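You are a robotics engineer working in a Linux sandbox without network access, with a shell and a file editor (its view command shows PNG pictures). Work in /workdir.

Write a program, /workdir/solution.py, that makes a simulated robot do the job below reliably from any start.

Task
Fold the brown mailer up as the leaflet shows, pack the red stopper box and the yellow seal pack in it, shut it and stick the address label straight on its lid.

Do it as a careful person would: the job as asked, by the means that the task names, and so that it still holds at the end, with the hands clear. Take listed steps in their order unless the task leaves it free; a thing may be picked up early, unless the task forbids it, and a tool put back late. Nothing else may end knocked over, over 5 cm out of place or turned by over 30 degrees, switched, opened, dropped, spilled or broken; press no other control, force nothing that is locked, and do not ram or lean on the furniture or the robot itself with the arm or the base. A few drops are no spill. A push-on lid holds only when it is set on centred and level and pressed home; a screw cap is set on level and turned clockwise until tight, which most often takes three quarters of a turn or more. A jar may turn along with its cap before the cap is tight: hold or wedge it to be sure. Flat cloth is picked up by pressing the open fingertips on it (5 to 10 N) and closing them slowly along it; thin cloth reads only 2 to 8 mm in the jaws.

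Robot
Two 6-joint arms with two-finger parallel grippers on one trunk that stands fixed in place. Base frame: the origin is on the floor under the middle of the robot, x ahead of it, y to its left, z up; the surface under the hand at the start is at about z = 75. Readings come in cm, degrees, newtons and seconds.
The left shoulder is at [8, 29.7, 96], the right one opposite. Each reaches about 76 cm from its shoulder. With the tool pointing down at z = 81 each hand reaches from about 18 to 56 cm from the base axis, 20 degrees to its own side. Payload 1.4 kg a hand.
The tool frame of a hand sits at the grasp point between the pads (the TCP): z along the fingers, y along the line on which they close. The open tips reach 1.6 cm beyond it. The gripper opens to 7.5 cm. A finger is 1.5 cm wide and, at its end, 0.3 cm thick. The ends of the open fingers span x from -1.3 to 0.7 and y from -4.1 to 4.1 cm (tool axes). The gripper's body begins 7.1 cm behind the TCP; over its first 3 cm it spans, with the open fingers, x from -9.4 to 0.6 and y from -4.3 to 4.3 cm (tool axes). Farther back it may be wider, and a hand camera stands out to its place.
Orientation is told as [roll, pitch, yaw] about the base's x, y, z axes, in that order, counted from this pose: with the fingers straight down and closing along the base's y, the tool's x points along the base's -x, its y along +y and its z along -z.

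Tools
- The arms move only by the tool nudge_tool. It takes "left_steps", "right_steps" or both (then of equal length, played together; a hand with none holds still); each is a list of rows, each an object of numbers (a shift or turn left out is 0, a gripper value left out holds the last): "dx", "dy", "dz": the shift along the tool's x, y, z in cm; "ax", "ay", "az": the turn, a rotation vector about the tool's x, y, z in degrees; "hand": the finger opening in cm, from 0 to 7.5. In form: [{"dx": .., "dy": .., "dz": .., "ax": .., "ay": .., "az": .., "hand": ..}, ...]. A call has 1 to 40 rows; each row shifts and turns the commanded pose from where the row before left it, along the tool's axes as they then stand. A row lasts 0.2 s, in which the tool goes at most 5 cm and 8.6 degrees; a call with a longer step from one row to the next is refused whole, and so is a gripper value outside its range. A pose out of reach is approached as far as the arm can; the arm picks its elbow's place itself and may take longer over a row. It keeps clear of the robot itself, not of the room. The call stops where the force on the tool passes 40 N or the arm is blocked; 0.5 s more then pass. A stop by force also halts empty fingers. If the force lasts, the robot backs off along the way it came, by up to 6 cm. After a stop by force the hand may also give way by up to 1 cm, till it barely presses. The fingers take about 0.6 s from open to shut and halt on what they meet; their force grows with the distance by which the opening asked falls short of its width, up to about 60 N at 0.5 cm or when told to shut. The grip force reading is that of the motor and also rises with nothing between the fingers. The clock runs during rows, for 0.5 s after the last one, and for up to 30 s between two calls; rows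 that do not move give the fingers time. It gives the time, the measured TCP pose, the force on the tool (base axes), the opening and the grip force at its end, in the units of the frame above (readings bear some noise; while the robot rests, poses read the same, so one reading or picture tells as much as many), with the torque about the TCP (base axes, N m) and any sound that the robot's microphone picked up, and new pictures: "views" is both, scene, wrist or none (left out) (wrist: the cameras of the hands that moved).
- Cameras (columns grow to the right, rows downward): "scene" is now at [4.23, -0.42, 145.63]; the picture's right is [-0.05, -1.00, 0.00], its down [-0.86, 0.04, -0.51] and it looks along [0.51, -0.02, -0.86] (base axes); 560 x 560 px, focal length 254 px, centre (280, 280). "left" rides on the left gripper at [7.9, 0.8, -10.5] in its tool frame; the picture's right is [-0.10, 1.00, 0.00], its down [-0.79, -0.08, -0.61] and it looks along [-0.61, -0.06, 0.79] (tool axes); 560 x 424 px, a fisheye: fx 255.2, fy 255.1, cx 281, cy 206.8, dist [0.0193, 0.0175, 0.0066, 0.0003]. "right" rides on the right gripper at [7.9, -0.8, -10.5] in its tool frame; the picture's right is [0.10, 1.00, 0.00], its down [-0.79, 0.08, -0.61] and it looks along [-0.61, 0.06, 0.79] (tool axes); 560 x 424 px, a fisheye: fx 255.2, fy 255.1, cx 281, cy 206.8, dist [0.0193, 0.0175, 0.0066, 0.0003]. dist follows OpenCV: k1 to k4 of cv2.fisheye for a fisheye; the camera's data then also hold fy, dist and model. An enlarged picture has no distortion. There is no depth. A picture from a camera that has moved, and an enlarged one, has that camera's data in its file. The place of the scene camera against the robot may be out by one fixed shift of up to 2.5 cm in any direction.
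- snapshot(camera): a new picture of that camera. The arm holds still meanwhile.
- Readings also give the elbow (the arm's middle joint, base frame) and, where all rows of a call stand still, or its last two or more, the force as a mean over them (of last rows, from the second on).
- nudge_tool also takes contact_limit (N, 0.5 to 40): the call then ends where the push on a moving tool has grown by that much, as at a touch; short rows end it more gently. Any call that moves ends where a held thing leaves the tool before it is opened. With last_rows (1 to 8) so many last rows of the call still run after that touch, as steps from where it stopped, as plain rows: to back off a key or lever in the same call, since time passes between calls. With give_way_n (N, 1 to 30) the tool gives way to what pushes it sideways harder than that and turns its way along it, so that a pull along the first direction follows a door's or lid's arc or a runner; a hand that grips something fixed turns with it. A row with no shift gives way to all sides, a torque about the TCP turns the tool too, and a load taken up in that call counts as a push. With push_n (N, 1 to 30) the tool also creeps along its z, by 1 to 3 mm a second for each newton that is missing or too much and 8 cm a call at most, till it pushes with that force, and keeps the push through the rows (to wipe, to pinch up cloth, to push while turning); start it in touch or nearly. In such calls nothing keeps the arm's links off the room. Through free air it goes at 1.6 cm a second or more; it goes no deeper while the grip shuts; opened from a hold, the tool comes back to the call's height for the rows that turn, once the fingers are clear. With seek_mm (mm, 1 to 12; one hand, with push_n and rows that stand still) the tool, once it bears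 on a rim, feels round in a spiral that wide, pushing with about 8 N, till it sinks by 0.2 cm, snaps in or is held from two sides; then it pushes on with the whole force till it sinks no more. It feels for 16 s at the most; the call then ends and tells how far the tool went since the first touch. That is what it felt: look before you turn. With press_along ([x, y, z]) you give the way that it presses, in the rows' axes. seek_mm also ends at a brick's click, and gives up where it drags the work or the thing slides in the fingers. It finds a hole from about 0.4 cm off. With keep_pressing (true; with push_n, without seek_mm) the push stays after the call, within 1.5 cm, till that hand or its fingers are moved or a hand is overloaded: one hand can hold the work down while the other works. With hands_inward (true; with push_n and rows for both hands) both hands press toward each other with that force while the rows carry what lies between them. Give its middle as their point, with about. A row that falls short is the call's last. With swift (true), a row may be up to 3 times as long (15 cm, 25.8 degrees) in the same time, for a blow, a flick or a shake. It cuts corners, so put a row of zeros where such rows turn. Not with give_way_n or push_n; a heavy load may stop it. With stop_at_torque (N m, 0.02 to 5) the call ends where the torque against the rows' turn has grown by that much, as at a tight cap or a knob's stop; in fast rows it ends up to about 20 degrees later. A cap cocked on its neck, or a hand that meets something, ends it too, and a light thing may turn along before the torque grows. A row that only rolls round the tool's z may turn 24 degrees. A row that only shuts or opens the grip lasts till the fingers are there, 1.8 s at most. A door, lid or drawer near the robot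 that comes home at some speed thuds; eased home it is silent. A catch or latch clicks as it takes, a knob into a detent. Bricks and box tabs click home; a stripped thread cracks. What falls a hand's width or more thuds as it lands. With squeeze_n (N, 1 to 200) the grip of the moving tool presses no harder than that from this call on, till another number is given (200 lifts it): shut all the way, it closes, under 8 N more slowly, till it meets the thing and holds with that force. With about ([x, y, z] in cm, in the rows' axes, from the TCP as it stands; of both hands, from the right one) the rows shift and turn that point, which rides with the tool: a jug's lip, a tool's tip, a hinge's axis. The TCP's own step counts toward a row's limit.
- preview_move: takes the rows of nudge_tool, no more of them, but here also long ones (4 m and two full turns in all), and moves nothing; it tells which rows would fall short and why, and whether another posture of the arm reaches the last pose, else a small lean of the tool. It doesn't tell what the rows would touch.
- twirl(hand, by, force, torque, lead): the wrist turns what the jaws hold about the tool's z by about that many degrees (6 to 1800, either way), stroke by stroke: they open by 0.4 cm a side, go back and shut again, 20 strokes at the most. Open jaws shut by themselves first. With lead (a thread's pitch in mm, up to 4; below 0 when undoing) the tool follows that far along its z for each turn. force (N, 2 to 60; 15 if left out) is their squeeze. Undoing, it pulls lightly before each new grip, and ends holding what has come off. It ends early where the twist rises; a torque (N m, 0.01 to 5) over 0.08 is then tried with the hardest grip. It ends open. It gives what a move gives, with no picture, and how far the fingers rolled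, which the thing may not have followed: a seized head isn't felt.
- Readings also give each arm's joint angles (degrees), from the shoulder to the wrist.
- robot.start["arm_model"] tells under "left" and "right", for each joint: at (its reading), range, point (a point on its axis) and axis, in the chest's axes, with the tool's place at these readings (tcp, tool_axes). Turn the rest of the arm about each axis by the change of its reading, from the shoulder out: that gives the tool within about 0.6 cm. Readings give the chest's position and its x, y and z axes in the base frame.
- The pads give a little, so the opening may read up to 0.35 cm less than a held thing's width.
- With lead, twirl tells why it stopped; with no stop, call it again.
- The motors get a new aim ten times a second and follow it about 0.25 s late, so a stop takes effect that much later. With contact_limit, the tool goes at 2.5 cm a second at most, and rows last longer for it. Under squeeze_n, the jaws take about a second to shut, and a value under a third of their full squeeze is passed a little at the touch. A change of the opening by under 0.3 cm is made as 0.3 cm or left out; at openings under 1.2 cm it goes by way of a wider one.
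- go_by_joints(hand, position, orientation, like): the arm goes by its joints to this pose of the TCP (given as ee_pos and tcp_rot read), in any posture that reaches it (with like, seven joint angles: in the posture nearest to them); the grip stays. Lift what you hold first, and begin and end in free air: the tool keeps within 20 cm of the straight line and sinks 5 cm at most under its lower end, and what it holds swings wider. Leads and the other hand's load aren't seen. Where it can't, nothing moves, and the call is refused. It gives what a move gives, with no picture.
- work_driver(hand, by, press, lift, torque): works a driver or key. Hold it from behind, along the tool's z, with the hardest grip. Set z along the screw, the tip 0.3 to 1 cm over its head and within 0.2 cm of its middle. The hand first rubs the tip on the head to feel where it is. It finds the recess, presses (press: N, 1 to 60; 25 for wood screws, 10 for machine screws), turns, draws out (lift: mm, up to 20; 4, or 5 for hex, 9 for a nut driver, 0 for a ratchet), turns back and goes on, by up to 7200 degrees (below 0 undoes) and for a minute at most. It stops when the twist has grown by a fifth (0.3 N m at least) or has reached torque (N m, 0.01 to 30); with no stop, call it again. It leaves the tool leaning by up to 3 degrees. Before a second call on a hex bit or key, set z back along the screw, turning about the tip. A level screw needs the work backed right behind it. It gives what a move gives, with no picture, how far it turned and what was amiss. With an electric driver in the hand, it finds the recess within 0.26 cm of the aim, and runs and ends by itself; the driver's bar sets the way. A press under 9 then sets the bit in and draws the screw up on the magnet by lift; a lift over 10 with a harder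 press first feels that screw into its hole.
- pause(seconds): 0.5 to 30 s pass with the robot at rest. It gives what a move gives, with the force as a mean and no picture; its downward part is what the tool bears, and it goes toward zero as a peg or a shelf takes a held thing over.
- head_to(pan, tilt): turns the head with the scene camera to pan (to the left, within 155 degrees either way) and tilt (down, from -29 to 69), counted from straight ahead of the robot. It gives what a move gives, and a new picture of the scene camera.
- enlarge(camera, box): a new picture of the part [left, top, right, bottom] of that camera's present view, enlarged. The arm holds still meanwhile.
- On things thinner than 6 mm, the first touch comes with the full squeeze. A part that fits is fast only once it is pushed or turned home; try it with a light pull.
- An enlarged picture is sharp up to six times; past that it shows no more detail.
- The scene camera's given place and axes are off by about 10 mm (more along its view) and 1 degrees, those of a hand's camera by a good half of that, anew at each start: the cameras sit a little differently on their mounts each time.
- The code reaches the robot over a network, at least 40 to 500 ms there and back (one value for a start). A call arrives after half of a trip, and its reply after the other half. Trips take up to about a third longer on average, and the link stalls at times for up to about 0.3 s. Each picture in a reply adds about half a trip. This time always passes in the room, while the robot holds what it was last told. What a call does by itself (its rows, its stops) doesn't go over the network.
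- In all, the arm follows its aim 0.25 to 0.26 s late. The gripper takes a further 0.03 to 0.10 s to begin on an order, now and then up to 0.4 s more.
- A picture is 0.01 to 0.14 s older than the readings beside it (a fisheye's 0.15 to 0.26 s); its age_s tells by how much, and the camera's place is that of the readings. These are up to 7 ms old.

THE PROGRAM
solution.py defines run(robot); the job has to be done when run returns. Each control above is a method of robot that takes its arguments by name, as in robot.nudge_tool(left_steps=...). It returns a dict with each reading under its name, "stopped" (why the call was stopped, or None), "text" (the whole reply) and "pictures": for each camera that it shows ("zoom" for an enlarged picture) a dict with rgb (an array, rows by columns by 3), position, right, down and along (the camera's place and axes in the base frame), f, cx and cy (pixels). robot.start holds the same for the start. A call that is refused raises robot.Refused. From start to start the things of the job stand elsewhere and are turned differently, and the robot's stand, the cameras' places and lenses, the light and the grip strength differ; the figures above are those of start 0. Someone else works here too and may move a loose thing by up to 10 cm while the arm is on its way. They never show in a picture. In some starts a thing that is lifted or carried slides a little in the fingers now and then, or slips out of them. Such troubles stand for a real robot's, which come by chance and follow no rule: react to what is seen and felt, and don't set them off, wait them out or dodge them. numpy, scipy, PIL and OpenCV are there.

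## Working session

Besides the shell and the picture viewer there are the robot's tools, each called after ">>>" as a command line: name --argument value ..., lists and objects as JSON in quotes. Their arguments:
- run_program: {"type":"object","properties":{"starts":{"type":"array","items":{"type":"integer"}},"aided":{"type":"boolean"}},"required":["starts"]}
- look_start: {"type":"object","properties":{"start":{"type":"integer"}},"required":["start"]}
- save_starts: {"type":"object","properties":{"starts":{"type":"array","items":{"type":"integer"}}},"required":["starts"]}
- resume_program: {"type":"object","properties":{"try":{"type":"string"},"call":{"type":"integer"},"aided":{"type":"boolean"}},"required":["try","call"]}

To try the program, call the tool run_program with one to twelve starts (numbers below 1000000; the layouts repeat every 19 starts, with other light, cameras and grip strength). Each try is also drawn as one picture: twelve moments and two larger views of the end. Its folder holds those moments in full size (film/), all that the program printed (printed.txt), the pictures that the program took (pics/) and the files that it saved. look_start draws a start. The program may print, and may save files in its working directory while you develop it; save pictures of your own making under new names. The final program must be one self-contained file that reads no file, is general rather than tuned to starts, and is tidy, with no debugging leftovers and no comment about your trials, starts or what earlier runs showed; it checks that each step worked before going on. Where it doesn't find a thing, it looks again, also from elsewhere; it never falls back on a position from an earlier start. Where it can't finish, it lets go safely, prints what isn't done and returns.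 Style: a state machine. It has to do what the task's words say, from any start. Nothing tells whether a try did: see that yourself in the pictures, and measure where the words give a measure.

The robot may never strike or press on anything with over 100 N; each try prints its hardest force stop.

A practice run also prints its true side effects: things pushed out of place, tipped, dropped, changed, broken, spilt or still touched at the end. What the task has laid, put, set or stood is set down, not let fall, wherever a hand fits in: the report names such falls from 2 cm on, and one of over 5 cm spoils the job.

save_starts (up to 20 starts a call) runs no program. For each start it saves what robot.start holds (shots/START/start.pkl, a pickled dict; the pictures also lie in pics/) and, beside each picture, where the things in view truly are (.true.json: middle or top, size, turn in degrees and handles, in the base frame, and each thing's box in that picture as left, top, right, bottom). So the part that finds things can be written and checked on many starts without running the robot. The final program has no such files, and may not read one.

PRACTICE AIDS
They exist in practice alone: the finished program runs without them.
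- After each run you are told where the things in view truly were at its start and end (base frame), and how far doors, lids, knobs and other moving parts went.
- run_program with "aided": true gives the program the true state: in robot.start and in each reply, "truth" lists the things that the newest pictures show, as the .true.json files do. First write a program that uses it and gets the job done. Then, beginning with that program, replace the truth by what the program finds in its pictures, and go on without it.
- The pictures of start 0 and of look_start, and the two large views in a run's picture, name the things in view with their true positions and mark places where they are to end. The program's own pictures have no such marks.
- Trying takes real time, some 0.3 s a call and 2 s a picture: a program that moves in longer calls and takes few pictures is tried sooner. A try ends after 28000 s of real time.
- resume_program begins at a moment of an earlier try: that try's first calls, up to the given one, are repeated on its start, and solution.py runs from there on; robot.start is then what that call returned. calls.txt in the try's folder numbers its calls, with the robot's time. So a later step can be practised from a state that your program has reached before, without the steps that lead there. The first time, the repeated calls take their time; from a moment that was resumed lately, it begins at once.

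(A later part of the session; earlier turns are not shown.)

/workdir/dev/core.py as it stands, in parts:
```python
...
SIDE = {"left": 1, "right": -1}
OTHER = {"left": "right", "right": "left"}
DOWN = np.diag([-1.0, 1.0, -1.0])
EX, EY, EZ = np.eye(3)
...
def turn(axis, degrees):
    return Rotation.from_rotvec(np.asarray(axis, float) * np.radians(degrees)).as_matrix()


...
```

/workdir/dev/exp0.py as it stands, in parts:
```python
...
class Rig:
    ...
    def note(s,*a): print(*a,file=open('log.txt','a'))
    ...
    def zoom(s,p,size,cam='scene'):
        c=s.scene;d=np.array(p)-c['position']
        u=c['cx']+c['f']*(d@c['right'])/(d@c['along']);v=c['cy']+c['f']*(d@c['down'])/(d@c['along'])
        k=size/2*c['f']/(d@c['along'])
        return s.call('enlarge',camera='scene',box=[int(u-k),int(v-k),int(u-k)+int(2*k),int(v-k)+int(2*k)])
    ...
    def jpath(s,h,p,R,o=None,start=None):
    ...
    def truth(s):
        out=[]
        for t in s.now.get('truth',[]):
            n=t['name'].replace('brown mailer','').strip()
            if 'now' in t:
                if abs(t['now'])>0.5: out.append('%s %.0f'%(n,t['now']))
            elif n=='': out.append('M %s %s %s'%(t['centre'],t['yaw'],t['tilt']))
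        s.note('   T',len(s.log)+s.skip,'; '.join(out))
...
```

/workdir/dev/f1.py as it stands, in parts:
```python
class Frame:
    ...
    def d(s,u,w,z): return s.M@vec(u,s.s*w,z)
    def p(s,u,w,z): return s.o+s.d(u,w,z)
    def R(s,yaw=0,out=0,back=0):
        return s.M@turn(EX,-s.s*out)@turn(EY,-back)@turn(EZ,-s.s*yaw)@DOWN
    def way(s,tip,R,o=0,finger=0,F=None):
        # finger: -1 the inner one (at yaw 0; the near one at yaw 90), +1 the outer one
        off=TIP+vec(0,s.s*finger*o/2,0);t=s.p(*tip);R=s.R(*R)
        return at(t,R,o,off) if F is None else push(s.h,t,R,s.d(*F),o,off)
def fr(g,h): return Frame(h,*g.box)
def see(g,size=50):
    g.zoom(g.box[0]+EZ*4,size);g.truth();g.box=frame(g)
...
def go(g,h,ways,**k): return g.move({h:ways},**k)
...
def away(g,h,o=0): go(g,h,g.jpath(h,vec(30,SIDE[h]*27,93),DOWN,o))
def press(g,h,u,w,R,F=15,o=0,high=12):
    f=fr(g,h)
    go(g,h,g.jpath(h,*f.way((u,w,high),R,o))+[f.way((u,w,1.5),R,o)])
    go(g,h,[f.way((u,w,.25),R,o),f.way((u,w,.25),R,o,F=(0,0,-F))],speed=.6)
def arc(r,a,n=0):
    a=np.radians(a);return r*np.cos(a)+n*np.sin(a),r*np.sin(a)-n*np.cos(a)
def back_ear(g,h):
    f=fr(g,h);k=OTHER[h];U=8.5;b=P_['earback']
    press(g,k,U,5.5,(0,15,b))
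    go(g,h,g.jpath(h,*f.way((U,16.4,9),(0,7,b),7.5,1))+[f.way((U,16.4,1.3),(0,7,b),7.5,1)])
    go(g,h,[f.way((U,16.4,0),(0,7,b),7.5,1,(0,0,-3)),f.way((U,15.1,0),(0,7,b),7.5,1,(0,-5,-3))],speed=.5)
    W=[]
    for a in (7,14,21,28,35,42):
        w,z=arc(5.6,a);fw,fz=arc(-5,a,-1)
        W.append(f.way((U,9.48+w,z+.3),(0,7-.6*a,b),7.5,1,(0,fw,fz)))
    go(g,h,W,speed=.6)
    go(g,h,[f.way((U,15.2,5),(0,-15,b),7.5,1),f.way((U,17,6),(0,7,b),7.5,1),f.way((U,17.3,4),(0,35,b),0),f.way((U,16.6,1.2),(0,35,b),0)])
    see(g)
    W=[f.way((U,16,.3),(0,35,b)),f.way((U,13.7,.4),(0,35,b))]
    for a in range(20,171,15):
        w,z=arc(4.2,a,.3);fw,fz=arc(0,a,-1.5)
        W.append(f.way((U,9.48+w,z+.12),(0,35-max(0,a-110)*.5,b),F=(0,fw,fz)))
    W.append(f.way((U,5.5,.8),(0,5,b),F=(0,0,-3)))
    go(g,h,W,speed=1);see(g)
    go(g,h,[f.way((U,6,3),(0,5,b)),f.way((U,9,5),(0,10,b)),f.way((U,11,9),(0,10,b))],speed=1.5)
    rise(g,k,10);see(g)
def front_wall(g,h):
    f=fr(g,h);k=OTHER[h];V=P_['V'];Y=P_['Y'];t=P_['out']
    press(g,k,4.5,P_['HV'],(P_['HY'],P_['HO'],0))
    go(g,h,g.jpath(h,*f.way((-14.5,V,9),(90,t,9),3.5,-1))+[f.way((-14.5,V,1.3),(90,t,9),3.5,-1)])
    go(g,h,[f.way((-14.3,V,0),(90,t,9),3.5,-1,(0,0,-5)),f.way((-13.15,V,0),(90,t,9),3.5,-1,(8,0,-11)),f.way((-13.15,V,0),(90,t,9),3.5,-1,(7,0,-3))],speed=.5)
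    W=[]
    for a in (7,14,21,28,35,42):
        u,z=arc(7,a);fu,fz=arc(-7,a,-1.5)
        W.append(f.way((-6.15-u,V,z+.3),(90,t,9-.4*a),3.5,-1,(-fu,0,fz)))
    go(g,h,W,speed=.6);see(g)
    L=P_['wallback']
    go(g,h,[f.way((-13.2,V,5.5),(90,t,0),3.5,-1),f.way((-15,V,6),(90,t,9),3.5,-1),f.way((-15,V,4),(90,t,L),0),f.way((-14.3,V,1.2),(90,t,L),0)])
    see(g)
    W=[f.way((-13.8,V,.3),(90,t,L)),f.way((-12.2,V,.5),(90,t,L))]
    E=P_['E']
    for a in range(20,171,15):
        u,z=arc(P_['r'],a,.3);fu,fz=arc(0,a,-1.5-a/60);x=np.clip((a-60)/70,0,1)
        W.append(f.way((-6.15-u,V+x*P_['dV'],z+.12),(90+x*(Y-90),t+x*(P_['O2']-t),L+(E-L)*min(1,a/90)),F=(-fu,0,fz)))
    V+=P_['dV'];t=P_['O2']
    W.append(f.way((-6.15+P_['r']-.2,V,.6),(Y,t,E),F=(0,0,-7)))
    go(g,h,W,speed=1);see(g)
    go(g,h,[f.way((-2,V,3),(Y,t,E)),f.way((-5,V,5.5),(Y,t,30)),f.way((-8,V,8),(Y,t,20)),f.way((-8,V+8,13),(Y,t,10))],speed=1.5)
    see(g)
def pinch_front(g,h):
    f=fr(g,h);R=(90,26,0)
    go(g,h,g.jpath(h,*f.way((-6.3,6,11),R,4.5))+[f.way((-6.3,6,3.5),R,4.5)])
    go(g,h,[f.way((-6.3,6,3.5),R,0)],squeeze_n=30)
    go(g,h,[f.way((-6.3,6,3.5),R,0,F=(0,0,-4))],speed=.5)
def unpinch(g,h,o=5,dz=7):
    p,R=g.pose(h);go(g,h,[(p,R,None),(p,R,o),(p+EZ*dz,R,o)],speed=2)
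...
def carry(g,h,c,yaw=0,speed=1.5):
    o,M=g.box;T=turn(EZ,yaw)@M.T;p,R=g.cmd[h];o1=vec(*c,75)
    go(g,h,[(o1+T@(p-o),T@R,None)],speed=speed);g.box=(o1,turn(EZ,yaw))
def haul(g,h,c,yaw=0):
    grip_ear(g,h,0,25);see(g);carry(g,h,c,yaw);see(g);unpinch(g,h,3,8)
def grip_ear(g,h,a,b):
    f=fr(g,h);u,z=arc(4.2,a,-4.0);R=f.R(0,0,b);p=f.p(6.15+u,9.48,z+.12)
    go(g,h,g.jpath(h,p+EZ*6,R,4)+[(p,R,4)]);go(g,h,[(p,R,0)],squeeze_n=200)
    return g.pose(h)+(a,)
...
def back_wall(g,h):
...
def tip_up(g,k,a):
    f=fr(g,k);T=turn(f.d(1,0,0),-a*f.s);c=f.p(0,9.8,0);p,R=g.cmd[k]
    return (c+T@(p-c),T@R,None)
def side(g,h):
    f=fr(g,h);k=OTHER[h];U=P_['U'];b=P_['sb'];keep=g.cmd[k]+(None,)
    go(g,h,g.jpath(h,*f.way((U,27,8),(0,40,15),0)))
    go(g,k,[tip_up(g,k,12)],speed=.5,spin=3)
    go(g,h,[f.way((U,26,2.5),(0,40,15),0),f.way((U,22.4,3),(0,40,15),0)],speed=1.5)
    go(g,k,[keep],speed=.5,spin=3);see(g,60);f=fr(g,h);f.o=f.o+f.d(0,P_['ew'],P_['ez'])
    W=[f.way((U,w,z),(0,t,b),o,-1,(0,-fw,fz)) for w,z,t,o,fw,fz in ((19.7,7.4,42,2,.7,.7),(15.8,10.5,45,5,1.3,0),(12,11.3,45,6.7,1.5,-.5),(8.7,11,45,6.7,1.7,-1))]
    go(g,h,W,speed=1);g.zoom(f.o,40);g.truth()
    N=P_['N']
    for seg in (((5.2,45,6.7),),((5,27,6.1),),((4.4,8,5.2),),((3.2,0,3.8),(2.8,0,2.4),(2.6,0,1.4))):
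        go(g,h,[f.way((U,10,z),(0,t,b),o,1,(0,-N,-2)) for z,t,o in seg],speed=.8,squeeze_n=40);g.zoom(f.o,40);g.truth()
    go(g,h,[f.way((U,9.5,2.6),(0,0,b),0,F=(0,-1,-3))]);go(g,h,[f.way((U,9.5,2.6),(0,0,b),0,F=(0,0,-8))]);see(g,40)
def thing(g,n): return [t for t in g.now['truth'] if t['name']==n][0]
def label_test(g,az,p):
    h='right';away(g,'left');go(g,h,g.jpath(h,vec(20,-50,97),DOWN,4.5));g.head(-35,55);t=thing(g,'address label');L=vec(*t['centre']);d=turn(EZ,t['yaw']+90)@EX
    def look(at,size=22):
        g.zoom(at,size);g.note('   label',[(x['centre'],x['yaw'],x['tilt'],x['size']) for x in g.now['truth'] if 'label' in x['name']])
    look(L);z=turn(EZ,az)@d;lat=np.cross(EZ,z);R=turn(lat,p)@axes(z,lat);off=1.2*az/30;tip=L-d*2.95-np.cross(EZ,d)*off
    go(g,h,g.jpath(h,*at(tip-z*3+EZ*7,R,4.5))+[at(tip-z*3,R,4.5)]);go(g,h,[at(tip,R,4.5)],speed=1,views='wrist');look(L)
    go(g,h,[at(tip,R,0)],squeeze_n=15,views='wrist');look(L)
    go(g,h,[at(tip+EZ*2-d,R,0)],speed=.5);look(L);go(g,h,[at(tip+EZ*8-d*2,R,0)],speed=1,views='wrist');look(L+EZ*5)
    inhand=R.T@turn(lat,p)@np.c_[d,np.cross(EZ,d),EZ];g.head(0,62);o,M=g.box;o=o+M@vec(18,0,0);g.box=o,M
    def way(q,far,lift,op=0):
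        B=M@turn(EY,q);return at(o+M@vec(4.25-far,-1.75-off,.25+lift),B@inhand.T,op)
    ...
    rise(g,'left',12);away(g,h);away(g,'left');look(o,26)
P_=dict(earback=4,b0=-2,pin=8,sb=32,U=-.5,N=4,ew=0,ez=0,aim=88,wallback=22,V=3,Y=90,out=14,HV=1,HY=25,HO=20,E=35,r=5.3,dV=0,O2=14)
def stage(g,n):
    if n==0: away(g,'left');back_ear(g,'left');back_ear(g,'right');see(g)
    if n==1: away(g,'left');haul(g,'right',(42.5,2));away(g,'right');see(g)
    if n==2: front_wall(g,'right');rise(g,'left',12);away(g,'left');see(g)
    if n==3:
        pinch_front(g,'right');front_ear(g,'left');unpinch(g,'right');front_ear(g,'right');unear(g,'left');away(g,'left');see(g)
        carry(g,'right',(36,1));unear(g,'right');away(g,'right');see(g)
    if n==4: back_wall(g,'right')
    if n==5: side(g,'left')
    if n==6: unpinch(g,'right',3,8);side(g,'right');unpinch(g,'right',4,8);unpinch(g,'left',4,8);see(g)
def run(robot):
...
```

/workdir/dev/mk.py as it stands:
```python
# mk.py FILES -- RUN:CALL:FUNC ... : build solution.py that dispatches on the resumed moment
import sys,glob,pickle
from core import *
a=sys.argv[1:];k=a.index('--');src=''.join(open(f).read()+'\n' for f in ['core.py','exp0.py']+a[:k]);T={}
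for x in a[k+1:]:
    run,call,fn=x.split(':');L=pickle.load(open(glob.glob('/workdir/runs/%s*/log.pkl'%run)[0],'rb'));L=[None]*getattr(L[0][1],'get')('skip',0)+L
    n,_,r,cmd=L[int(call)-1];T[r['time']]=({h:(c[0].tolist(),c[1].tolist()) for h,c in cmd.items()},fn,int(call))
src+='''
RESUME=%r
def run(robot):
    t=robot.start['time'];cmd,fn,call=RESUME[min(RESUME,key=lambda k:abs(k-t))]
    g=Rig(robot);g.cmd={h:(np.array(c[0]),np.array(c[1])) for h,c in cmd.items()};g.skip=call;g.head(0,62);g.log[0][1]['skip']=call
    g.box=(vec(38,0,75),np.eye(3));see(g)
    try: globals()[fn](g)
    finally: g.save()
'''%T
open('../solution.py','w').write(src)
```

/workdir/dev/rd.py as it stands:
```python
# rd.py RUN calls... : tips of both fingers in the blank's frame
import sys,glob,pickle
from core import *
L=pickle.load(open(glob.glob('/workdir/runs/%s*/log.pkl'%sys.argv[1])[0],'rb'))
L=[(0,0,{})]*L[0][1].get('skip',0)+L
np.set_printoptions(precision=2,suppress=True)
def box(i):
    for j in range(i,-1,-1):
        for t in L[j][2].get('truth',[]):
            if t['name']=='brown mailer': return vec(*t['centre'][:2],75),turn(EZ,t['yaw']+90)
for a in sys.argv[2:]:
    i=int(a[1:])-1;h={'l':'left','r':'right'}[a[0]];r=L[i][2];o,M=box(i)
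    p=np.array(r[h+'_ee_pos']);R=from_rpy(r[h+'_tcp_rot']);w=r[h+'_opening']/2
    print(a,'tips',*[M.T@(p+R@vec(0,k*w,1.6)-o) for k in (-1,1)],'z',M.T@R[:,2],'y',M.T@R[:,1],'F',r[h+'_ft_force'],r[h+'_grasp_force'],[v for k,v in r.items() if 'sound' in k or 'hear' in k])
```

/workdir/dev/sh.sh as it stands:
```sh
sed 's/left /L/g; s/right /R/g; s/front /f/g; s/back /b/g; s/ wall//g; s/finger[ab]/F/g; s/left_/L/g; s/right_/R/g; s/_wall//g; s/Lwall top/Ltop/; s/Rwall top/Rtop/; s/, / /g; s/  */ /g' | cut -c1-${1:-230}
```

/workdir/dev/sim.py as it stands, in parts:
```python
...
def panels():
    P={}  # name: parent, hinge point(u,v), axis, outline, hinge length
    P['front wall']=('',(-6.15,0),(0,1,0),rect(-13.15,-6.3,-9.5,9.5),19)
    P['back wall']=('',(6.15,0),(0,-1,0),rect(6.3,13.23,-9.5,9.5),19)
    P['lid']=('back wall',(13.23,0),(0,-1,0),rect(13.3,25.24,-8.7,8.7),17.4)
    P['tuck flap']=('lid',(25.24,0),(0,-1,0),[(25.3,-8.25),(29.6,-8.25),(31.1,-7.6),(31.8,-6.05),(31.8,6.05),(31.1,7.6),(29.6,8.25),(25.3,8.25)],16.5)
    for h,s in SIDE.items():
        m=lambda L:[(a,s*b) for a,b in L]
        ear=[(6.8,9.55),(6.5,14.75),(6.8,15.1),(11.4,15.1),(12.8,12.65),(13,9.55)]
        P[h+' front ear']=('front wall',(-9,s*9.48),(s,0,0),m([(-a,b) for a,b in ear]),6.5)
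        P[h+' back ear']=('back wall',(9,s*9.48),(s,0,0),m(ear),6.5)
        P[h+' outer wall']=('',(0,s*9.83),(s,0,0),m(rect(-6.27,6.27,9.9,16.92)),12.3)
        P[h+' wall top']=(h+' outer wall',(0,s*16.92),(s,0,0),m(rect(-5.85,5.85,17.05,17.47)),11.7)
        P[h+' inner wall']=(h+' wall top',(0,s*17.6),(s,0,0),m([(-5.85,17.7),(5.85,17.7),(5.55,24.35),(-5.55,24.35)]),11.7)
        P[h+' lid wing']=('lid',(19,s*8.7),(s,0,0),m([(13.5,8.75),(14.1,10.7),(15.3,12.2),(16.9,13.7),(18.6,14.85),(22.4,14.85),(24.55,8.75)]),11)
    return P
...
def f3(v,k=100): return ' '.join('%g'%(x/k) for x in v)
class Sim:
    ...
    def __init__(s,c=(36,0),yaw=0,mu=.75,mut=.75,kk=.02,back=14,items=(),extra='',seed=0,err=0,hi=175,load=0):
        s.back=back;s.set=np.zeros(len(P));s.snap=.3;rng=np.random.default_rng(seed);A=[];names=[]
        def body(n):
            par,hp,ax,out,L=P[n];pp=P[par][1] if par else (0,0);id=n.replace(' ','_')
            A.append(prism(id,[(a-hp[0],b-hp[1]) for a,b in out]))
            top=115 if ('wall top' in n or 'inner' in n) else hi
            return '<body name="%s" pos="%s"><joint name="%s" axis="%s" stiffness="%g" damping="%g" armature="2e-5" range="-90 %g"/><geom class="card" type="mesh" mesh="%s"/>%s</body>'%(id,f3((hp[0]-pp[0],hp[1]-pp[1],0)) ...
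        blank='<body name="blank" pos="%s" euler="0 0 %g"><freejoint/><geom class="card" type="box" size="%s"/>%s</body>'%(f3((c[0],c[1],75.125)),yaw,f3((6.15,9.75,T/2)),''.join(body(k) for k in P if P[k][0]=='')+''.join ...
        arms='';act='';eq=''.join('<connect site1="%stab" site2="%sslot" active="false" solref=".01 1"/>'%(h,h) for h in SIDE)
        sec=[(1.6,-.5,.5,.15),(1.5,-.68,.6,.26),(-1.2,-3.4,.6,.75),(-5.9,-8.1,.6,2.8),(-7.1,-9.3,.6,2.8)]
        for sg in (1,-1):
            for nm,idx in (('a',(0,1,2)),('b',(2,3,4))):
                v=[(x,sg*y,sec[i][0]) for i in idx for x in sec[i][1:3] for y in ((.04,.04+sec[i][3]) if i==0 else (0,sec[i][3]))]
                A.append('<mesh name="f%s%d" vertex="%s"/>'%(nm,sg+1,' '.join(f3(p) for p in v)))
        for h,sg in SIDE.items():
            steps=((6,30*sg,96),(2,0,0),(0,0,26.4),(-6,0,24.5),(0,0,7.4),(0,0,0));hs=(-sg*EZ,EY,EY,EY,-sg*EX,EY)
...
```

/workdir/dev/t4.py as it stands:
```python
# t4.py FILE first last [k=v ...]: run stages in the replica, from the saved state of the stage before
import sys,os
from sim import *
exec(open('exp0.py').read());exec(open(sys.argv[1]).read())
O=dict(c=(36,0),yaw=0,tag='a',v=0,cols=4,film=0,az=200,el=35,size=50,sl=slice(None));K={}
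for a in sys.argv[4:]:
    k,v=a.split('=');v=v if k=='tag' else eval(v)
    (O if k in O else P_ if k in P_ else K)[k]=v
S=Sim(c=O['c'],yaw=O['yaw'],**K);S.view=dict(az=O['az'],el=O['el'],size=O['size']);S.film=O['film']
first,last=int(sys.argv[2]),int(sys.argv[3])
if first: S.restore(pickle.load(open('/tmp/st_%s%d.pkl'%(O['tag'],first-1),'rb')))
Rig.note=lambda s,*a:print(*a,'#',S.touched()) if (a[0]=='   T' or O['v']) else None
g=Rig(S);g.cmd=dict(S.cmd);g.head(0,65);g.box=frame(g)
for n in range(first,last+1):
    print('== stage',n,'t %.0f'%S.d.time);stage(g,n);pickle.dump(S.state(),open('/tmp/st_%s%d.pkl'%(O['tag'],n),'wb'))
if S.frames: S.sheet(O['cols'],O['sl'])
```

View /tmp/a.png

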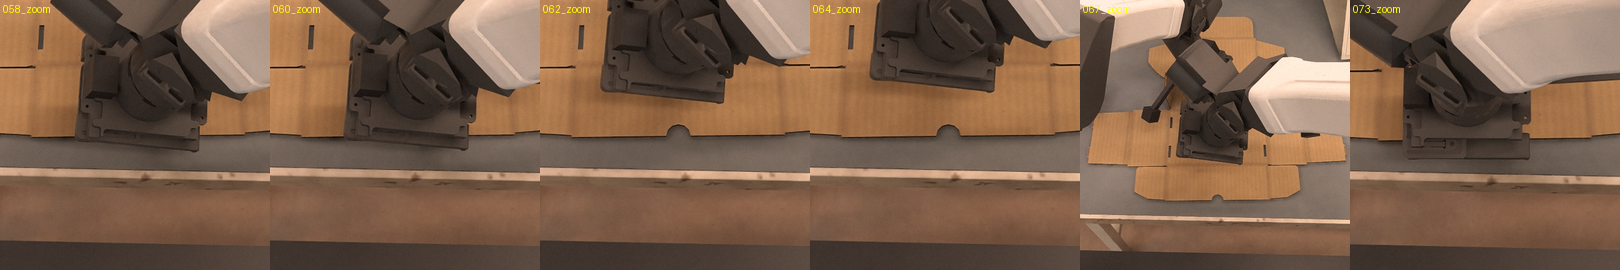

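```bash
cd /workdir/dev
python - <<'E'
s=open('sim.py').read()
s=s.replace("""+('<site name="%stab" pos="%s"/>'%(n.split()[0],f3((0,SIDE[n.split()[0]]*7.05,0))) if 'inner' in n else ''))""",
"""+('<site name="%stab" pos="%s"/>'%(n.split()[0],f3((0,SIDE[n.split()[0]]*7.05,0)))+''.join('<geom class="card" type="box" pos="%s" size="%s"/>'%(f3((k*3.25,SIDE[n.split()[0]]*6.7,0)),f3((1.15,.47,T/2))) for k in (1,-1)) if 'inner' in n else ''))""")
s=s.replace("""<freejoint/><geom class="card" type="box" size="%s"/>%s</body>'%(f3((c[0],c[1],75.125)),yaw,f3((6.15,9.75,T/2)),""",
"""<freejoint/>%s%s</body>'%(f3((c[0],c[1],75.125)),yaw,''.join('<geom class="card" type="box" pos="%s" size="%s"/>'%(f3((u,v,0)),f3((a,b,T/2))) for u,v,a,b in [(0,0,6.15,8.85)]+[(u,k*v,a,b) for k in (1,-1) for u,v,a,b in ((0,9.55,6.15,.2),(0,9.1,1.95,.25),(5.325,9.1,.825,.25),(-5.325,9.1,.825,.25))]),""")
s=s.replace("s.snap=.3","s.snap=.0").replace("f3((1.15,.47,T/2))","f3((1.15,.5,T/2))")
s=s.replace("[(-5.85,17.7),(5.85,17.7),(5.55,24.35),(-5.55,24.35)]","[(-5.85,17.7),(5.85,17.7),(5.55,24.5),(-5.55,24.5)]")
s=s.replace("6.7,0)),f3((1.15,.5,T/2))","6.7,0)),f3((1.15,.5,T/2))")
open('sim.py','w').write(s)
s=open('f1.py').read()
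a=s.index('def front_wall(');b=s.index("    E=P_['E']")
s=s[:a]+'''def front_wall(g,h):
    k=OTHER[h];V=P_['V'];Y=P_['Y'];t=P_['out'];L=P_['wallback'];f=fr(g,h);keep=g.cmd[k]+(None,)
    go(g,h,g.jpath(h,*f.way((-15,V,7),(90,t,L),0)))
    T=turn(g.box[1]@EY,P_['tipup']);c=f.p(13,0,0);p,R=g.cmd[k];go(g,k,[(c+T@(p-c),T@R,None)],speed=.6,spin=3);see(g)
    go(g,h,[f.way((-14.3,V,1.2),(90,t,L),0),f.way((-11.8,V,1.2),(90,t,L),0)],speed=1);see(g)
    go(g,k,[keep],speed=.6,spin=3);see(g);unpinch(g,k,3,8);f=fr(g,h)
    press(g,k,4.5,P_['HV'],(P_['HY'],P_['HO'],P_['HB']));see(g)
    W=[]
'''+s[b:]
s=s.replace("for a in range(20,171,15):\n        u,z=arc(P_['r']","for a in range(35,171,15):\n        u,z=arc(P_['r']")
s=s.replace("def haul(g,h,c,yaw=0):\n    grip_ear(g,h,0,25);see(g);carry(g,h,c,yaw);see(g);unpinch(g,h,3,8)","def haul(g,h,c,yaw=0):\n    grip_ear(g,h,0,25);see(g);carry(g,h,c,yaw);see(g)")
s=s.replace("if n==1: away(g,'left');haul(g,'right',(42.5,2));away(g,'right');see(g)","if n==1: away(g,'right');haul(g,'left',(P_['cx'],1))")
s=s.replace("P_=dict(","P_=dict(cx=45,tipup=12,HB=8,").replace("wallback=22","wallback=30").replace("V=3,","V=1,")
open('f1.py','w').write(s)
E
python t4.py f1.py 0 2 tag=c yaw=5 sl='slice(7,None)' | ./sh.sh 250 | tail -n 12;  python dry.py f1.py 1 2 c='(36,0)' 
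```

```text
 T 27 M [36.0 -0.0 75.1] -85 0; Lbear 88; Rbear 87 # 
== stage 1 t 54
 T 31 M [36.0 0.0 75.1] -85 0; Lbear 90; Rbear 87 # LF|Lback_ear 18 LF|Lback_ear 28
 T 33 M [44.9 0.9 75.2] -90 0; Lbear 90; Louter -1; Rbear 87 # LF|Lback_ear 18 LF|Lback_ear 22
== stage 2 t 61
 T 36 M [45.6 0.9 77.3] -90 6; bwall -4; lid 9; tuck flap 1; Lbear 90; Louter -1; Rbear 87; Router -1 # LF|Lback_ear 23 LF|Lback_ear 20
 T 38 M [45.7 1.0 77.1] -90 6; bwall -4; lid 8; tuck flap 1; Lbear 90; Louter -1; Rbear 87; Router -1 # LF|Lback_ear 18 LF|Lback_ear 21 front|RF 1
 T 40 M [46.0 1.0 75.4] -89 2; fwall 3; bwall 5; lid -2; Lbear 90; Rbear 87 # front|RF 1 LF|Lback_ear 18 LF|Lback_ear 17
 T 44 M [45.9 1.0 75.1] -90 0; Lbear 88; Rbear 87 # LF|Lback_ear 13 LF|Lback_ear 12 blank|LF 15
 T 46 M [45.9 1.0 75.1] -90 0; Lbear 88; Rbear 87 # blank|LF 16 !ARMS|b2-w2 3 blank|RF 12
 T 48 M [45.9 1.0 75.1] -90 0; Lbear 88; Rbear 87 # blank|LF 16 blank|RF 11 !ARMS|b2-w2 5
 T 51 M [45.9 1.0 75.1] -90 0; Lbear 88; Rbear 87 # blank|LF 15
(36, 0) | st 1 reach  23.9 r q3@1            body   6.3 r cam-upper@1     arms  26.2 link-b1@2       
(36, 0) | st 2 reach   1.3 l len@2           body   2.6 r b-deck@3        arms  -0.2 b2-w2@9         
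```

```bash
cd /workdir/dev; python - <<'E'
s=open('f1.py').read()
a=s.index('def front_wall(');b=s.index("def pinch_front")
s=s[:a]+'''def front_wall(g,h):
    k=OTHER[h];V=P_['V'];t=P_['out'];L=P_['wallback'];f=fr(g,h);keep=g.cmd[k]+(None,);o=P_['fo'];R=(90,t,L)
    go(g,h,g.jpath(h,*f.way((-15,V,7),R,o,-1)))
    T=turn(g.box[1]@EY,P_['tipup']);c=f.p(13,0,0);p,Rk=g.cmd[k];go(g,k,[(c+T@(p-c),T@Rk,None)],speed=.6,spin=3);see(g)
    go(g,h,[f.way((-14.5,V,1.1),R,o,-1),f.way((-11.5,V,1.1),R,o,-1)],speed=1);see(g)
    go(g,k,[keep],speed=.6,spin=3);see(g);unpinch(g,k,3,8);f=fr(g,h)
    press(g,k,P_['HU'],P_['HV'],(P_['HY'],P_['HO'],P_['HB']));see(g)
    W=[]
    for a in range(30,166,15):
        u,z=arc(P_['r'],a,.3+1.2*max(0,1-a/75));fu,fz=arc(0,a,-1.5-a/40)
        W.append(f.way((-6.15-u,V,z+.12),R,o,-1,F=(-fu,0,fz)))
    W.append(f.way((-6.15+P_['r']-.2,V,.6),R,o,-1,F=(0,0,-8)))
    go(g,h,W[:5],speed=1);see(g);go(g,h,W[5:],speed=1);see(g)
    go(g,h,[f.way((u,V,z),R,o,-1) for u,z in ((-2,3),(-5,5.5),(-8,8))]+[f.way((-8,V+8,13),(90,t,10),o,-1)],speed=1.5)
    see(g)
'''+s[b:]
s=s.replace("cx=45,tipup=12,HB=8,","cx=44,tipup=12,HB=8,HU=2.5,fo=7.5,").replace("wallback=30","wallback=40").replace("V=1,","V=3,").replace("HV=1,HY=25","HV=5,HY=0")
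open('f1.py','w').write(s)
E
python dry.py f1.py 1 2 c='(36,0)' cx='[42,44]' HY='[0,30]' HO='[20,30]' | grep 'st 2';  python t4.py f1.py 1 2 tag=c yaw=5 sl='slice(2,None)' az=250 el=20 size=40| ./sh.sh 250 | tail -n 9
```

```text
(36, 0) 42 0 20 | st 2 reach  23.9 l q3@12           body   1.4 r b-deck@3        arms   1.4 cam-w2@6        
(36, 0) 42 0 30 | st 2 reach  23.9 l q3@12           body   1.4 r b-deck@3        arms   3.4 cam-w2@6        
(36, 0) 42 30 20 | st 2 reach  23.9 l q3@12           body   1.4 r b-deck@3        arms   0.6 b2-w2@9         
(36, 0) 42 30 30 | st 2 reach  23.9 l q3@12           body   1.4 r b-deck@3        arms   2.3 b2-w2@9         
(36, 0) 44 0 20 | st 2 reach  10.4 l len@2           body   3.4 r b-deck@3        arms   1.4 cam-w2@6        
(36, 0) 44 0 30 | st 2 reach  10.4 l len@2           body   3.4 r b-deck@3        arms   3.4 cam-w2@6        
(36, 0) 44 30 20 | st 2 reach  10.4 l len@2           body   3.4 r b-deck@3        arms   0.6 b2-w2@9         
(36, 0) 44 30 30 | st 2 reach  10.4 l len@2           body   3.4 r b-deck@3        arms   2.3 b2-w2@9         
== stage 2 t 61
 T 10 M [44.6 0.9 77.3] -90 6; bwall -4; lid 9; tuck flap 1; Lbear 90; Louter -1; Rbear 87; Router -1 # LF|Lback_ear 24 LF|Lback_ear 20
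 T 12 M [44.7 1.0 77.1] -90 6; bwall -4; lid 9; tuck flap 1; Lbear 90; Louter -1; Rbear 87; Router -1 # LF|Lback_ear 24 LF|Lback_ear 20
 T 14 M [45.0 1.0 75.4] -89 3; fwall 3; bwall 6; lid -2; Lbear 90; Rbear 87 # LF|Lback_ear 18 LF|Lback_ear 17 front|RF 1
 T 18 M [45.1 0.9 75.1] -89 0; Lbear 88; Rbear 87 # front|RF 1 LF|Lback_ear 12 LF|Lback_ear 11 blank|LF 15
 T 20 M [45.1 0.9 75.1] -89 0; Lbear 88; Rbear 87 # blank|LF 16
 T 22 M [45.1 0.9 75.1] -89 0; Lbear 88; Rbear 87 # blank|LF 16 blank|RF 14
 T 24 M [45.1 0.9 75.1] -89 0; Lbear 88; Rbear 87 # blank|LF 16 blank|RF 13
 T 27 M [45.1 0.9 75.1] -89 0; Lbear 88; Rbear 87 # blank|LF 15
```

```bash
cd /workdir/dev; sed -i 's/f.way((-11.5,V,1.1),R,o,-1)\],speed=1)/f.way((-12,V,1.1),R,o,-1),f.way((-10.3,V,1.6),R,o,-1)],speed=1)/; s/cx=44,/cx=43,/; s/HY=0,HO=20/HY=0,HO=28/; s/for a in range(30,166,15)/for a in range(45,166,15)/' f1.py;  python t4.py f1.py 1 2 tag=c yaw=5 sl='slice(2,None)' az=250 el=20 size=40| ./sh.sh 250 | tail -n 8
```

```text
 T 10 M [43.6 0.9 77.3] -90 6; bwall -4; lid 9; tuck flap 1; Lbear 90; Louter -1; Rbear 87; Router -1 # LF|Lback_ear 18 LF|Lback_ear 28
 T 12 M [44.1 0.9 77.2] -90 7; bwall -2; lid 7; tuck flap 1; Lbear 90; Louter -1; Rbear 87; Router -1 # LF|Lback_ear 18 LF|Lback_ear 22 front|RF 1
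 T 14 M [44.3 1.0 75.8] -89 6; fwall 5; bwall 10; lid -2; Lbear 90; Rbear 87 # front|RF 1 LF|Lback_ear 18 LF|Lback_ear 17
 T 18 M [44.8 0.9 75.1] -89 0; fwall 12; Lbear 88; Rbear 87 # front|RF 2 LF|Lback_ear 13 LF|Lback_ear 11 blank|LF 15
 T 20 M [44.8 0.9 75.1] -89 0; fwall 94; Lbear 88; Rbear 87 # blank|LF 15 front|RF 6
 T 22 M [44.8 0.9 75.1] -89 0; fwall 163; Lfear -8; Lbear 88; Rfear -8; Rbear 87 # blank|LF 15 front|RF 14
 T 24 M [44.8 0.9 75.1] -89 0; fwall 86; Lbear 88; Rbear 87 # blank|LF 15 front|RF 14
 T 27 M [44.8 0.9 75.1] -89 0; fwall 86; Lbear 88; Rbear 87 # blank|LF 15
```

View /tmp/a.png

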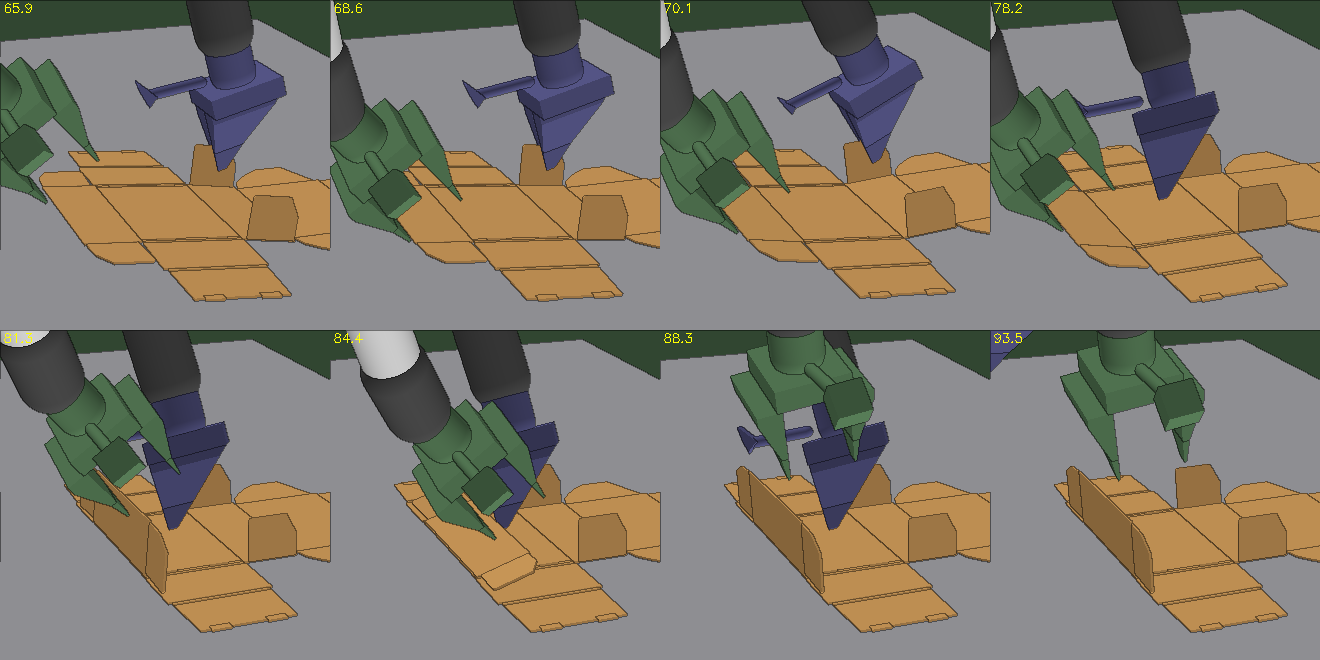

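```bash
cd /workdir/dev; python - <<'E'
s=open('f1.py').read()
s=s.replace("""    def R(s,yaw=0,out=0,back=0):
        return s.M@turn(EX,-s.s*out)@turn(EY,-back)@turn(EZ,-s.s*yaw)@DOWN""","""    def R(s,yaw=0,out=0,back=0,swing=0):
        return s.M@turn(EX,-s.s*out)@turn(EY,-back)@turn(EX,-s.s*swing)@turn(EZ,-s.s*yaw)@DOWN""")
s=s.replace("o=P_['fo'];R=(90,t,L)","o=P_['fo'];R=(90,0,L,t)")
s=s.replace("speed=.6,spin=3);see(g)\n    go(g,h,[f.way((-14.5,V,1.1)","speed=.6,spin=3);see(g);f=fr(g,h)\n    go(g,h,[f.way((-14.5,V,1.1)")
s=s.replace("wallback=40","wallback=45").replace("out=14","out=20")
s=s.replace("carry(g,'right',(36,1))","carry(g,'right',(37,0))")
a=s.index('def side(');b=s.index('def thing(')
s=s[:a]+'''def side(g,h):
    f=fr(g,h);k=OTHER[h];U=P_['U'];b=P_['sb'];keep=g.cmd[k]+(None,)
    go(g,h,g.jpath(h,*f.way((U,27,8),(0,40,15),0)))
    go(g,k,[tip_up(g,k,12)],speed=.5,spin=3)
    go(g,h,[f.way((U,26,2.5),(0,40,15),0),f.way((U,22.4,3),(0,40,15),0)],speed=1.5)
    go(g,k,[keep],speed=.5,spin=3);see(g,60);f=fr(g,h);f.o=f.o+f.d(0,P_['ew'],P_['ez'])
    W=[f.way((U,w,z),(0,t,b),o,-1,(0,-fw,fz)) for w,z,t,o,fw,fz in ((19.7,7.4,42,2,.7,.7),(15.8,10.5,45,5,1.3,0),(12,11.3,45,6.7,1.5,-.5),(8.7,11,45,6.7,1.7,-1))]
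    W+=[f.way((U,10,z),(0,t,b),o,1,(0,-P_['N'],-2)) for z,t,o in ((5.2,45,6.7),(5,27,6.1),(4.4,8,5.4))]
    go(g,h,W,speed=1,squeeze_n=40);see(g,40)
def clinch(g,h):
    f=fr(g,h);U=P_['U'];b=P_['sb'];f.o=f.o+f.d(0,P_['ew'],P_['ez']);Z=P_['Z']
    def look(): g.zoom(f.p(0,6,3),26);g.truth();g.note('   T o',g.now[h+'_opening'])
    go(g,h,[f.way((U,10,z),(0,0,b),o,1,(0,-2,-3)) for z,o in ((3,4.8),(Z,4.6))],speed=.8);look()
    go(g,h,[f.way((U,10,Z+.2),(0,0,b),o,1,(0,0,0)) for o in (3.5,2.5,1.5)]+[f.way((U,9.5,Z+.2),(0,0,b),0)],speed=.5,squeeze_n=P_['sq']);look()
    def roll(a,o=0,F=None):
        T=turn(f.d(1,0,0),-a*f.s);c=f.p(0,9.83,0);p,R,_=f.way((U,9.5,Z+.2),(0,0,b),0,F=F);return c+T@(p-c),T@R,o
    for i in range(3):
        if g.now[h+'_opening']<1.05: break
        go(g,h,[roll(P_['rock']),roll(-3),roll(0)],speed=.5,spin=2);look()
    go(g,h,[roll(0,0,(0,0,-8))],speed=.3,squeeze_n=4);look()
'''+s[b:]
s=s.replace("P_=dict(","P_=dict(Z=1.3,sq=60,rock=8,")
s=s.replace("""    if n==4: back_wall(g,'right')
    if n==5: side(g,'left')
    if n==6: unpinch(g,'right',3,8);side(g,'right');unpinch(g,'right',4,8);unpinch(g,'left',4,8);see(g)""","""    if n==4: back_wall(g,'right');carry(g,'right',(39,0));see(g)
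    if n==5: side(g,'left')
    if n==6: clinch(g,'left')
    if n==7: go(g,'left',[g.cmd['left']+(0,)],squeeze_n=30);unpinch(g,'right',3,8);side(g,'right')
    if n==8: clinch(g,'right');unpinch(g,'right',4,8);unpinch(g,'left',4,8);see(g)""")
open('f1.py','w').write(s)
E
python t4.py f1.py 1 8 tag=c yaw=5 | ./sh.sh 250 | sed 's/ M \[\(.*\) 75..] / \1 /'
```

```text
== stage 1 t 54
 T 5 36.0 0.0 -85 0; Lbear 90; Rbear 87 # LF|Lback_ear 18 LF|Lback_ear 28
 T 7 42.9 0.9 -90 0; Lbear 90; Louter -1; Rbear 87 # LF|Lback_ear 18 LF|Lback_ear 18
== stage 2 t 61
 T 10 M [43.6 0.9 77.3] -90 6; bwall -4; lid 9; tuck flap 1; Lbear 90; Louter -1; Rbear 87; Router -1 # LF|Lback_ear 18 LF|Lback_ear 28
 T 12 M [43.8 1.0 77.3] -90 8; fwall 1; bwall -1; lid 8; tuck flap 1; Lbear 90; Louter -1; Rbear 87; Router -1 # LF|Lback_ear 18 LF|Lback_ear 22 front|RF 1
 T 14 44.1 0.9 -89 7; fwall 5; bwall 10; lid -2; Lbear 90; Rbear 87 # front|RF 1 LF|Lback_ear 18 LF|Lback_ear 17
 T 18 44.6 0.9 -89 0; fwall 16; Lbear 88; Rbear 87 # front|RF 2 LF|Lback_ear 15 LF|Lback_ear 22 blank|LF 15
 T 20 44.6 0.9 -89 0; fwall 94; Lbear 88; Rbear 87 # blank|LF 15 front|RF 6
 T 22 44.6 0.9 -89 0; fwall 164; Lfear -10; Lbear 88; Rfear -10; Rbear 87 # blank|LF 15 front|RF 18
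 T 24 44.6 0.9 -89 0; fwall 87; Lbear 88; Rbear 87 # blank|LF 15 front|RF 18
 T 27 44.6 0.9 -89 0; fwall 87; Lbear 88; Rbear 87 # blank|LF 15
== stage 3 t 95
 T 33 44.8 0.6 -89 0; fwall 89; Lfear 126; Lbear 88; Rbear 87 # front|RF 12 front|RF 18 LF|Lfront_ear 6
 T 36 44.8 0.5 -89 0; fwall 90; Lfear 179; Lbear 88; Rbear 87 # front|RF 8 front|RF 9 LF|Lfront_ear 17 front|LF 14 front|LF 8 LF|Lfront_ear 4
 T 40 45.0 0.5 -88 0; fwall 90; Lfear 180; Lbear 88; Rfear 129; Rbear 87 # front|LF 12 front|LF 7 front|RF 7 front|RF 9 LF|Lfront_ear 8 LF|Lfront_ear 5 RF|Rfront_ear 5
 T 43 44.9 0.5 -88 0; fwall 90; Lfear 180; Lbear 88; Rfear 178; Rbear 87 # front|LF 8 front|LF 7 LF|Lfront_ear 7 LF|Lfront_ear 6 RF|Rfront_ear 8 front|RF 19 front|RF 6 RF|Rfront_ear 5
 T 46 45.0 0.7 -90 0; fwall 90; Lfear 96; Lbear 88; Rfear 180; Rbear 87 # front|LF 10 front|LF 7 front|RF 15 front|RF 8 LF|Lfront_ear 7 LF|Lfront_ear 5 RF|Rfront_ear 8 RF|Rfront_ear 5
 T 50 36.8 3.6 -92 0; fwall 87; Lfear 96; Lbear 88; Rfear 96; Rbear 87 # front|RF 8 front|RF 6 RF|Rfront_ear 8 RF|Rfront_ear 5
== stage 4 t 135
 T 55 36.7 3.6 -92 2; fwall 87; bwall 40; lid -2; Lfear 96; Lbear 90; Rfear 96; Rbear 87 # LF|Lback_ear 13 LF|Lback_ear 17 front|Lcam 9
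 T 61 36.8 3.4 -91 0; fwall 87; bwall 42; lid -2; Lfear 96; Lbear 88; Rfear 96; Rbear 91 # front|Lcam 12 LF|Lback_ear 10 LF|Lback_ear 8 RF|Rback_ear 35 RF|Rback_ear 27 Lcam|Lfront_ear 5
 T 63 36.7 3.4 -91 1; fwall 87; bwall 91; Lfear 96; Lbear 88; Louter -1; Rfear 96; Rbear 91; Router 1 # RF|Rback_ear 20 RF|Rback_ear 21
 T 65 36.6 3.4 -92 1; fwall 87; bwall 89; Lfear 96; Lbear 88; Louter -1; Rfear 96; Rbear 91; Router 1 # RF|Rback_ear 8 RF|Rback_ear 8
 T 67 36.7 3.4 -92 4; fwall 87; bwall 83; Lfear 96; Lbear 88; Louter -1; Rfear 96; Rbear 83; Router 4 # RF|Rback_ear 25 RF|Rback_ear 22
== stage 5 t 158
 T 72 38.0 3.3 -94 4; fwall 87; bwall 82; Lfear 96; Lbear 88; Louter 8; Ltop 7; Linner 6; Rfear 96; Rbear 82; Router 4 # RF|Rback_ear 15 RF|Rback_ear 30 LF|Linner 1
 T 74 39.1 2.3 -99 0; fwall 87; bwall 82; Lfear 97; Lbear 92; Louter 91; Ltop 59; Linner 48; Rfear 96; Rbear 78 # RF|Rback_ear 21 RF|Rback_ear 28 LF|Linner 3 LF|Linner 3 LF|Louter 5
== stage 6 t 171
 T 76 39.2 2.1 -99 1; fwall 87; bwall 81; Lfear 93; Lbear 89; Louter 88; Ltop 69; Linner 78; Rfear 96; Rbear 79; Router 1 # RF|Rback_ear 10 RF|Rback_ear 9 LF|Louter 8 LF|Linner 7 LF|Louter 4
 T 78 39.3 2.2 -99 1; fwall 87; bwall 82; Lfear 89; Lbear 89; Louter 89; Ltop 72; Linner 109; Rfear 96; Rbear 79; Router 1 # RF|Rback_ear 17 RF|Rback_ear 20 LF|Louter 22 LF|Louter 21 LF|Linner 48 LF|Linner 24
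 T 80 39.2 2.2 -98 0; fwall 87; bwall 82; Lfear 90; Lbear 89; Louter 89; Ltop 80; Linner 99; Rfear 96; Rbear 79 # RF|Rback_ear 29 RF|Rback_ear 19 LF|Louter 6 LF|Louter 2 LF|Linner 2 LF|Linner 2
== stage 7 t 178
 T 87 38.6 2.3 -100 0; fwall 87; bwall 80; Lfear 90; Lbear 90; Louter 90; Ltop 73; Linner 107; Rfear 96; Rbear 87; Router 14; Rtop 8; Rinner 7 # RF|Rback_ear 21 RF|Rback_ear 19 LF|Louter 8 LF|Louter 14 LF|Linner 8 LF|Linner 15 RF|Rinner 1 RF
 T 89 38.6 2.5 -100 0; fwall 87; bwall 80; Lfear 90; Lbear 90; Louter 90; Ltop 73; Linner 107; Rfear 99; Rbear 93; Router 91; Rtop 60; Rinner 52 # LF|Louter 5 LF|Louter 16 LF|Linner 9 LF|Linner 11 RF|Rinner 3 RF|Rinner 2 RF|Router 9
== stage 8 t 195
 T 91 38.6 2.5 -99 0; fwall 87; bwall 81; Lfear 90; Lbear 90; Louter 90; Ltop 74; Linner 107; Rfear 96; Rbear 93; Router 90; Rtop 72; Rinner 74 # LF|Louter 1 LF|Louter 15 LF|Linner 9 LF|Linner 10 RF|Router 10 RF|Rinner 4 RF|Router 2
 T 93 38.6 2.6 -100 0; fwall 87; bwall 81; Lfear 90; Lbear 90; Louter 90; Ltop 74; Linner 106; Rfear 89; Rbear 90; Router 90; Rtop 65; Rinner 115 # LF|Louter 1 LF|Louter 16 LF|Linner 9 LF|Linner 10 RF|Router 27 RF|Router 24 RF|Rinner 49 RF|R
 T 95 38.6 2.6 -100 0; fwall 87; bwall 81; Lfear 90; Lbear 90; Louter 90; Ltop 75; Linner 105; Rfear 90; Rbear 90; Router 89; Rtop 78; Rinner 102 # LF|Louter 16 LF|Linner 9 LF|Linner 10 RF|Router 5 RF|Rinner 4 RF|Rinner 3 RF|Router 0
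 T 98 38.6 2.7 -99 0; fwall 87; bwall 81; Lfear 90; Lbear 90; Louter 89; Ltop 79; Linner 100; Rfear 90; Rbear 90; Router 89; Rtop 77; Rinner 101 # LF|Louter 15 LF|Linner 8 LF|Linner 11 RF|Router 4 RF|Rinner 3 RF|Rinner 1 LF|Louter 3 blank|LF
```

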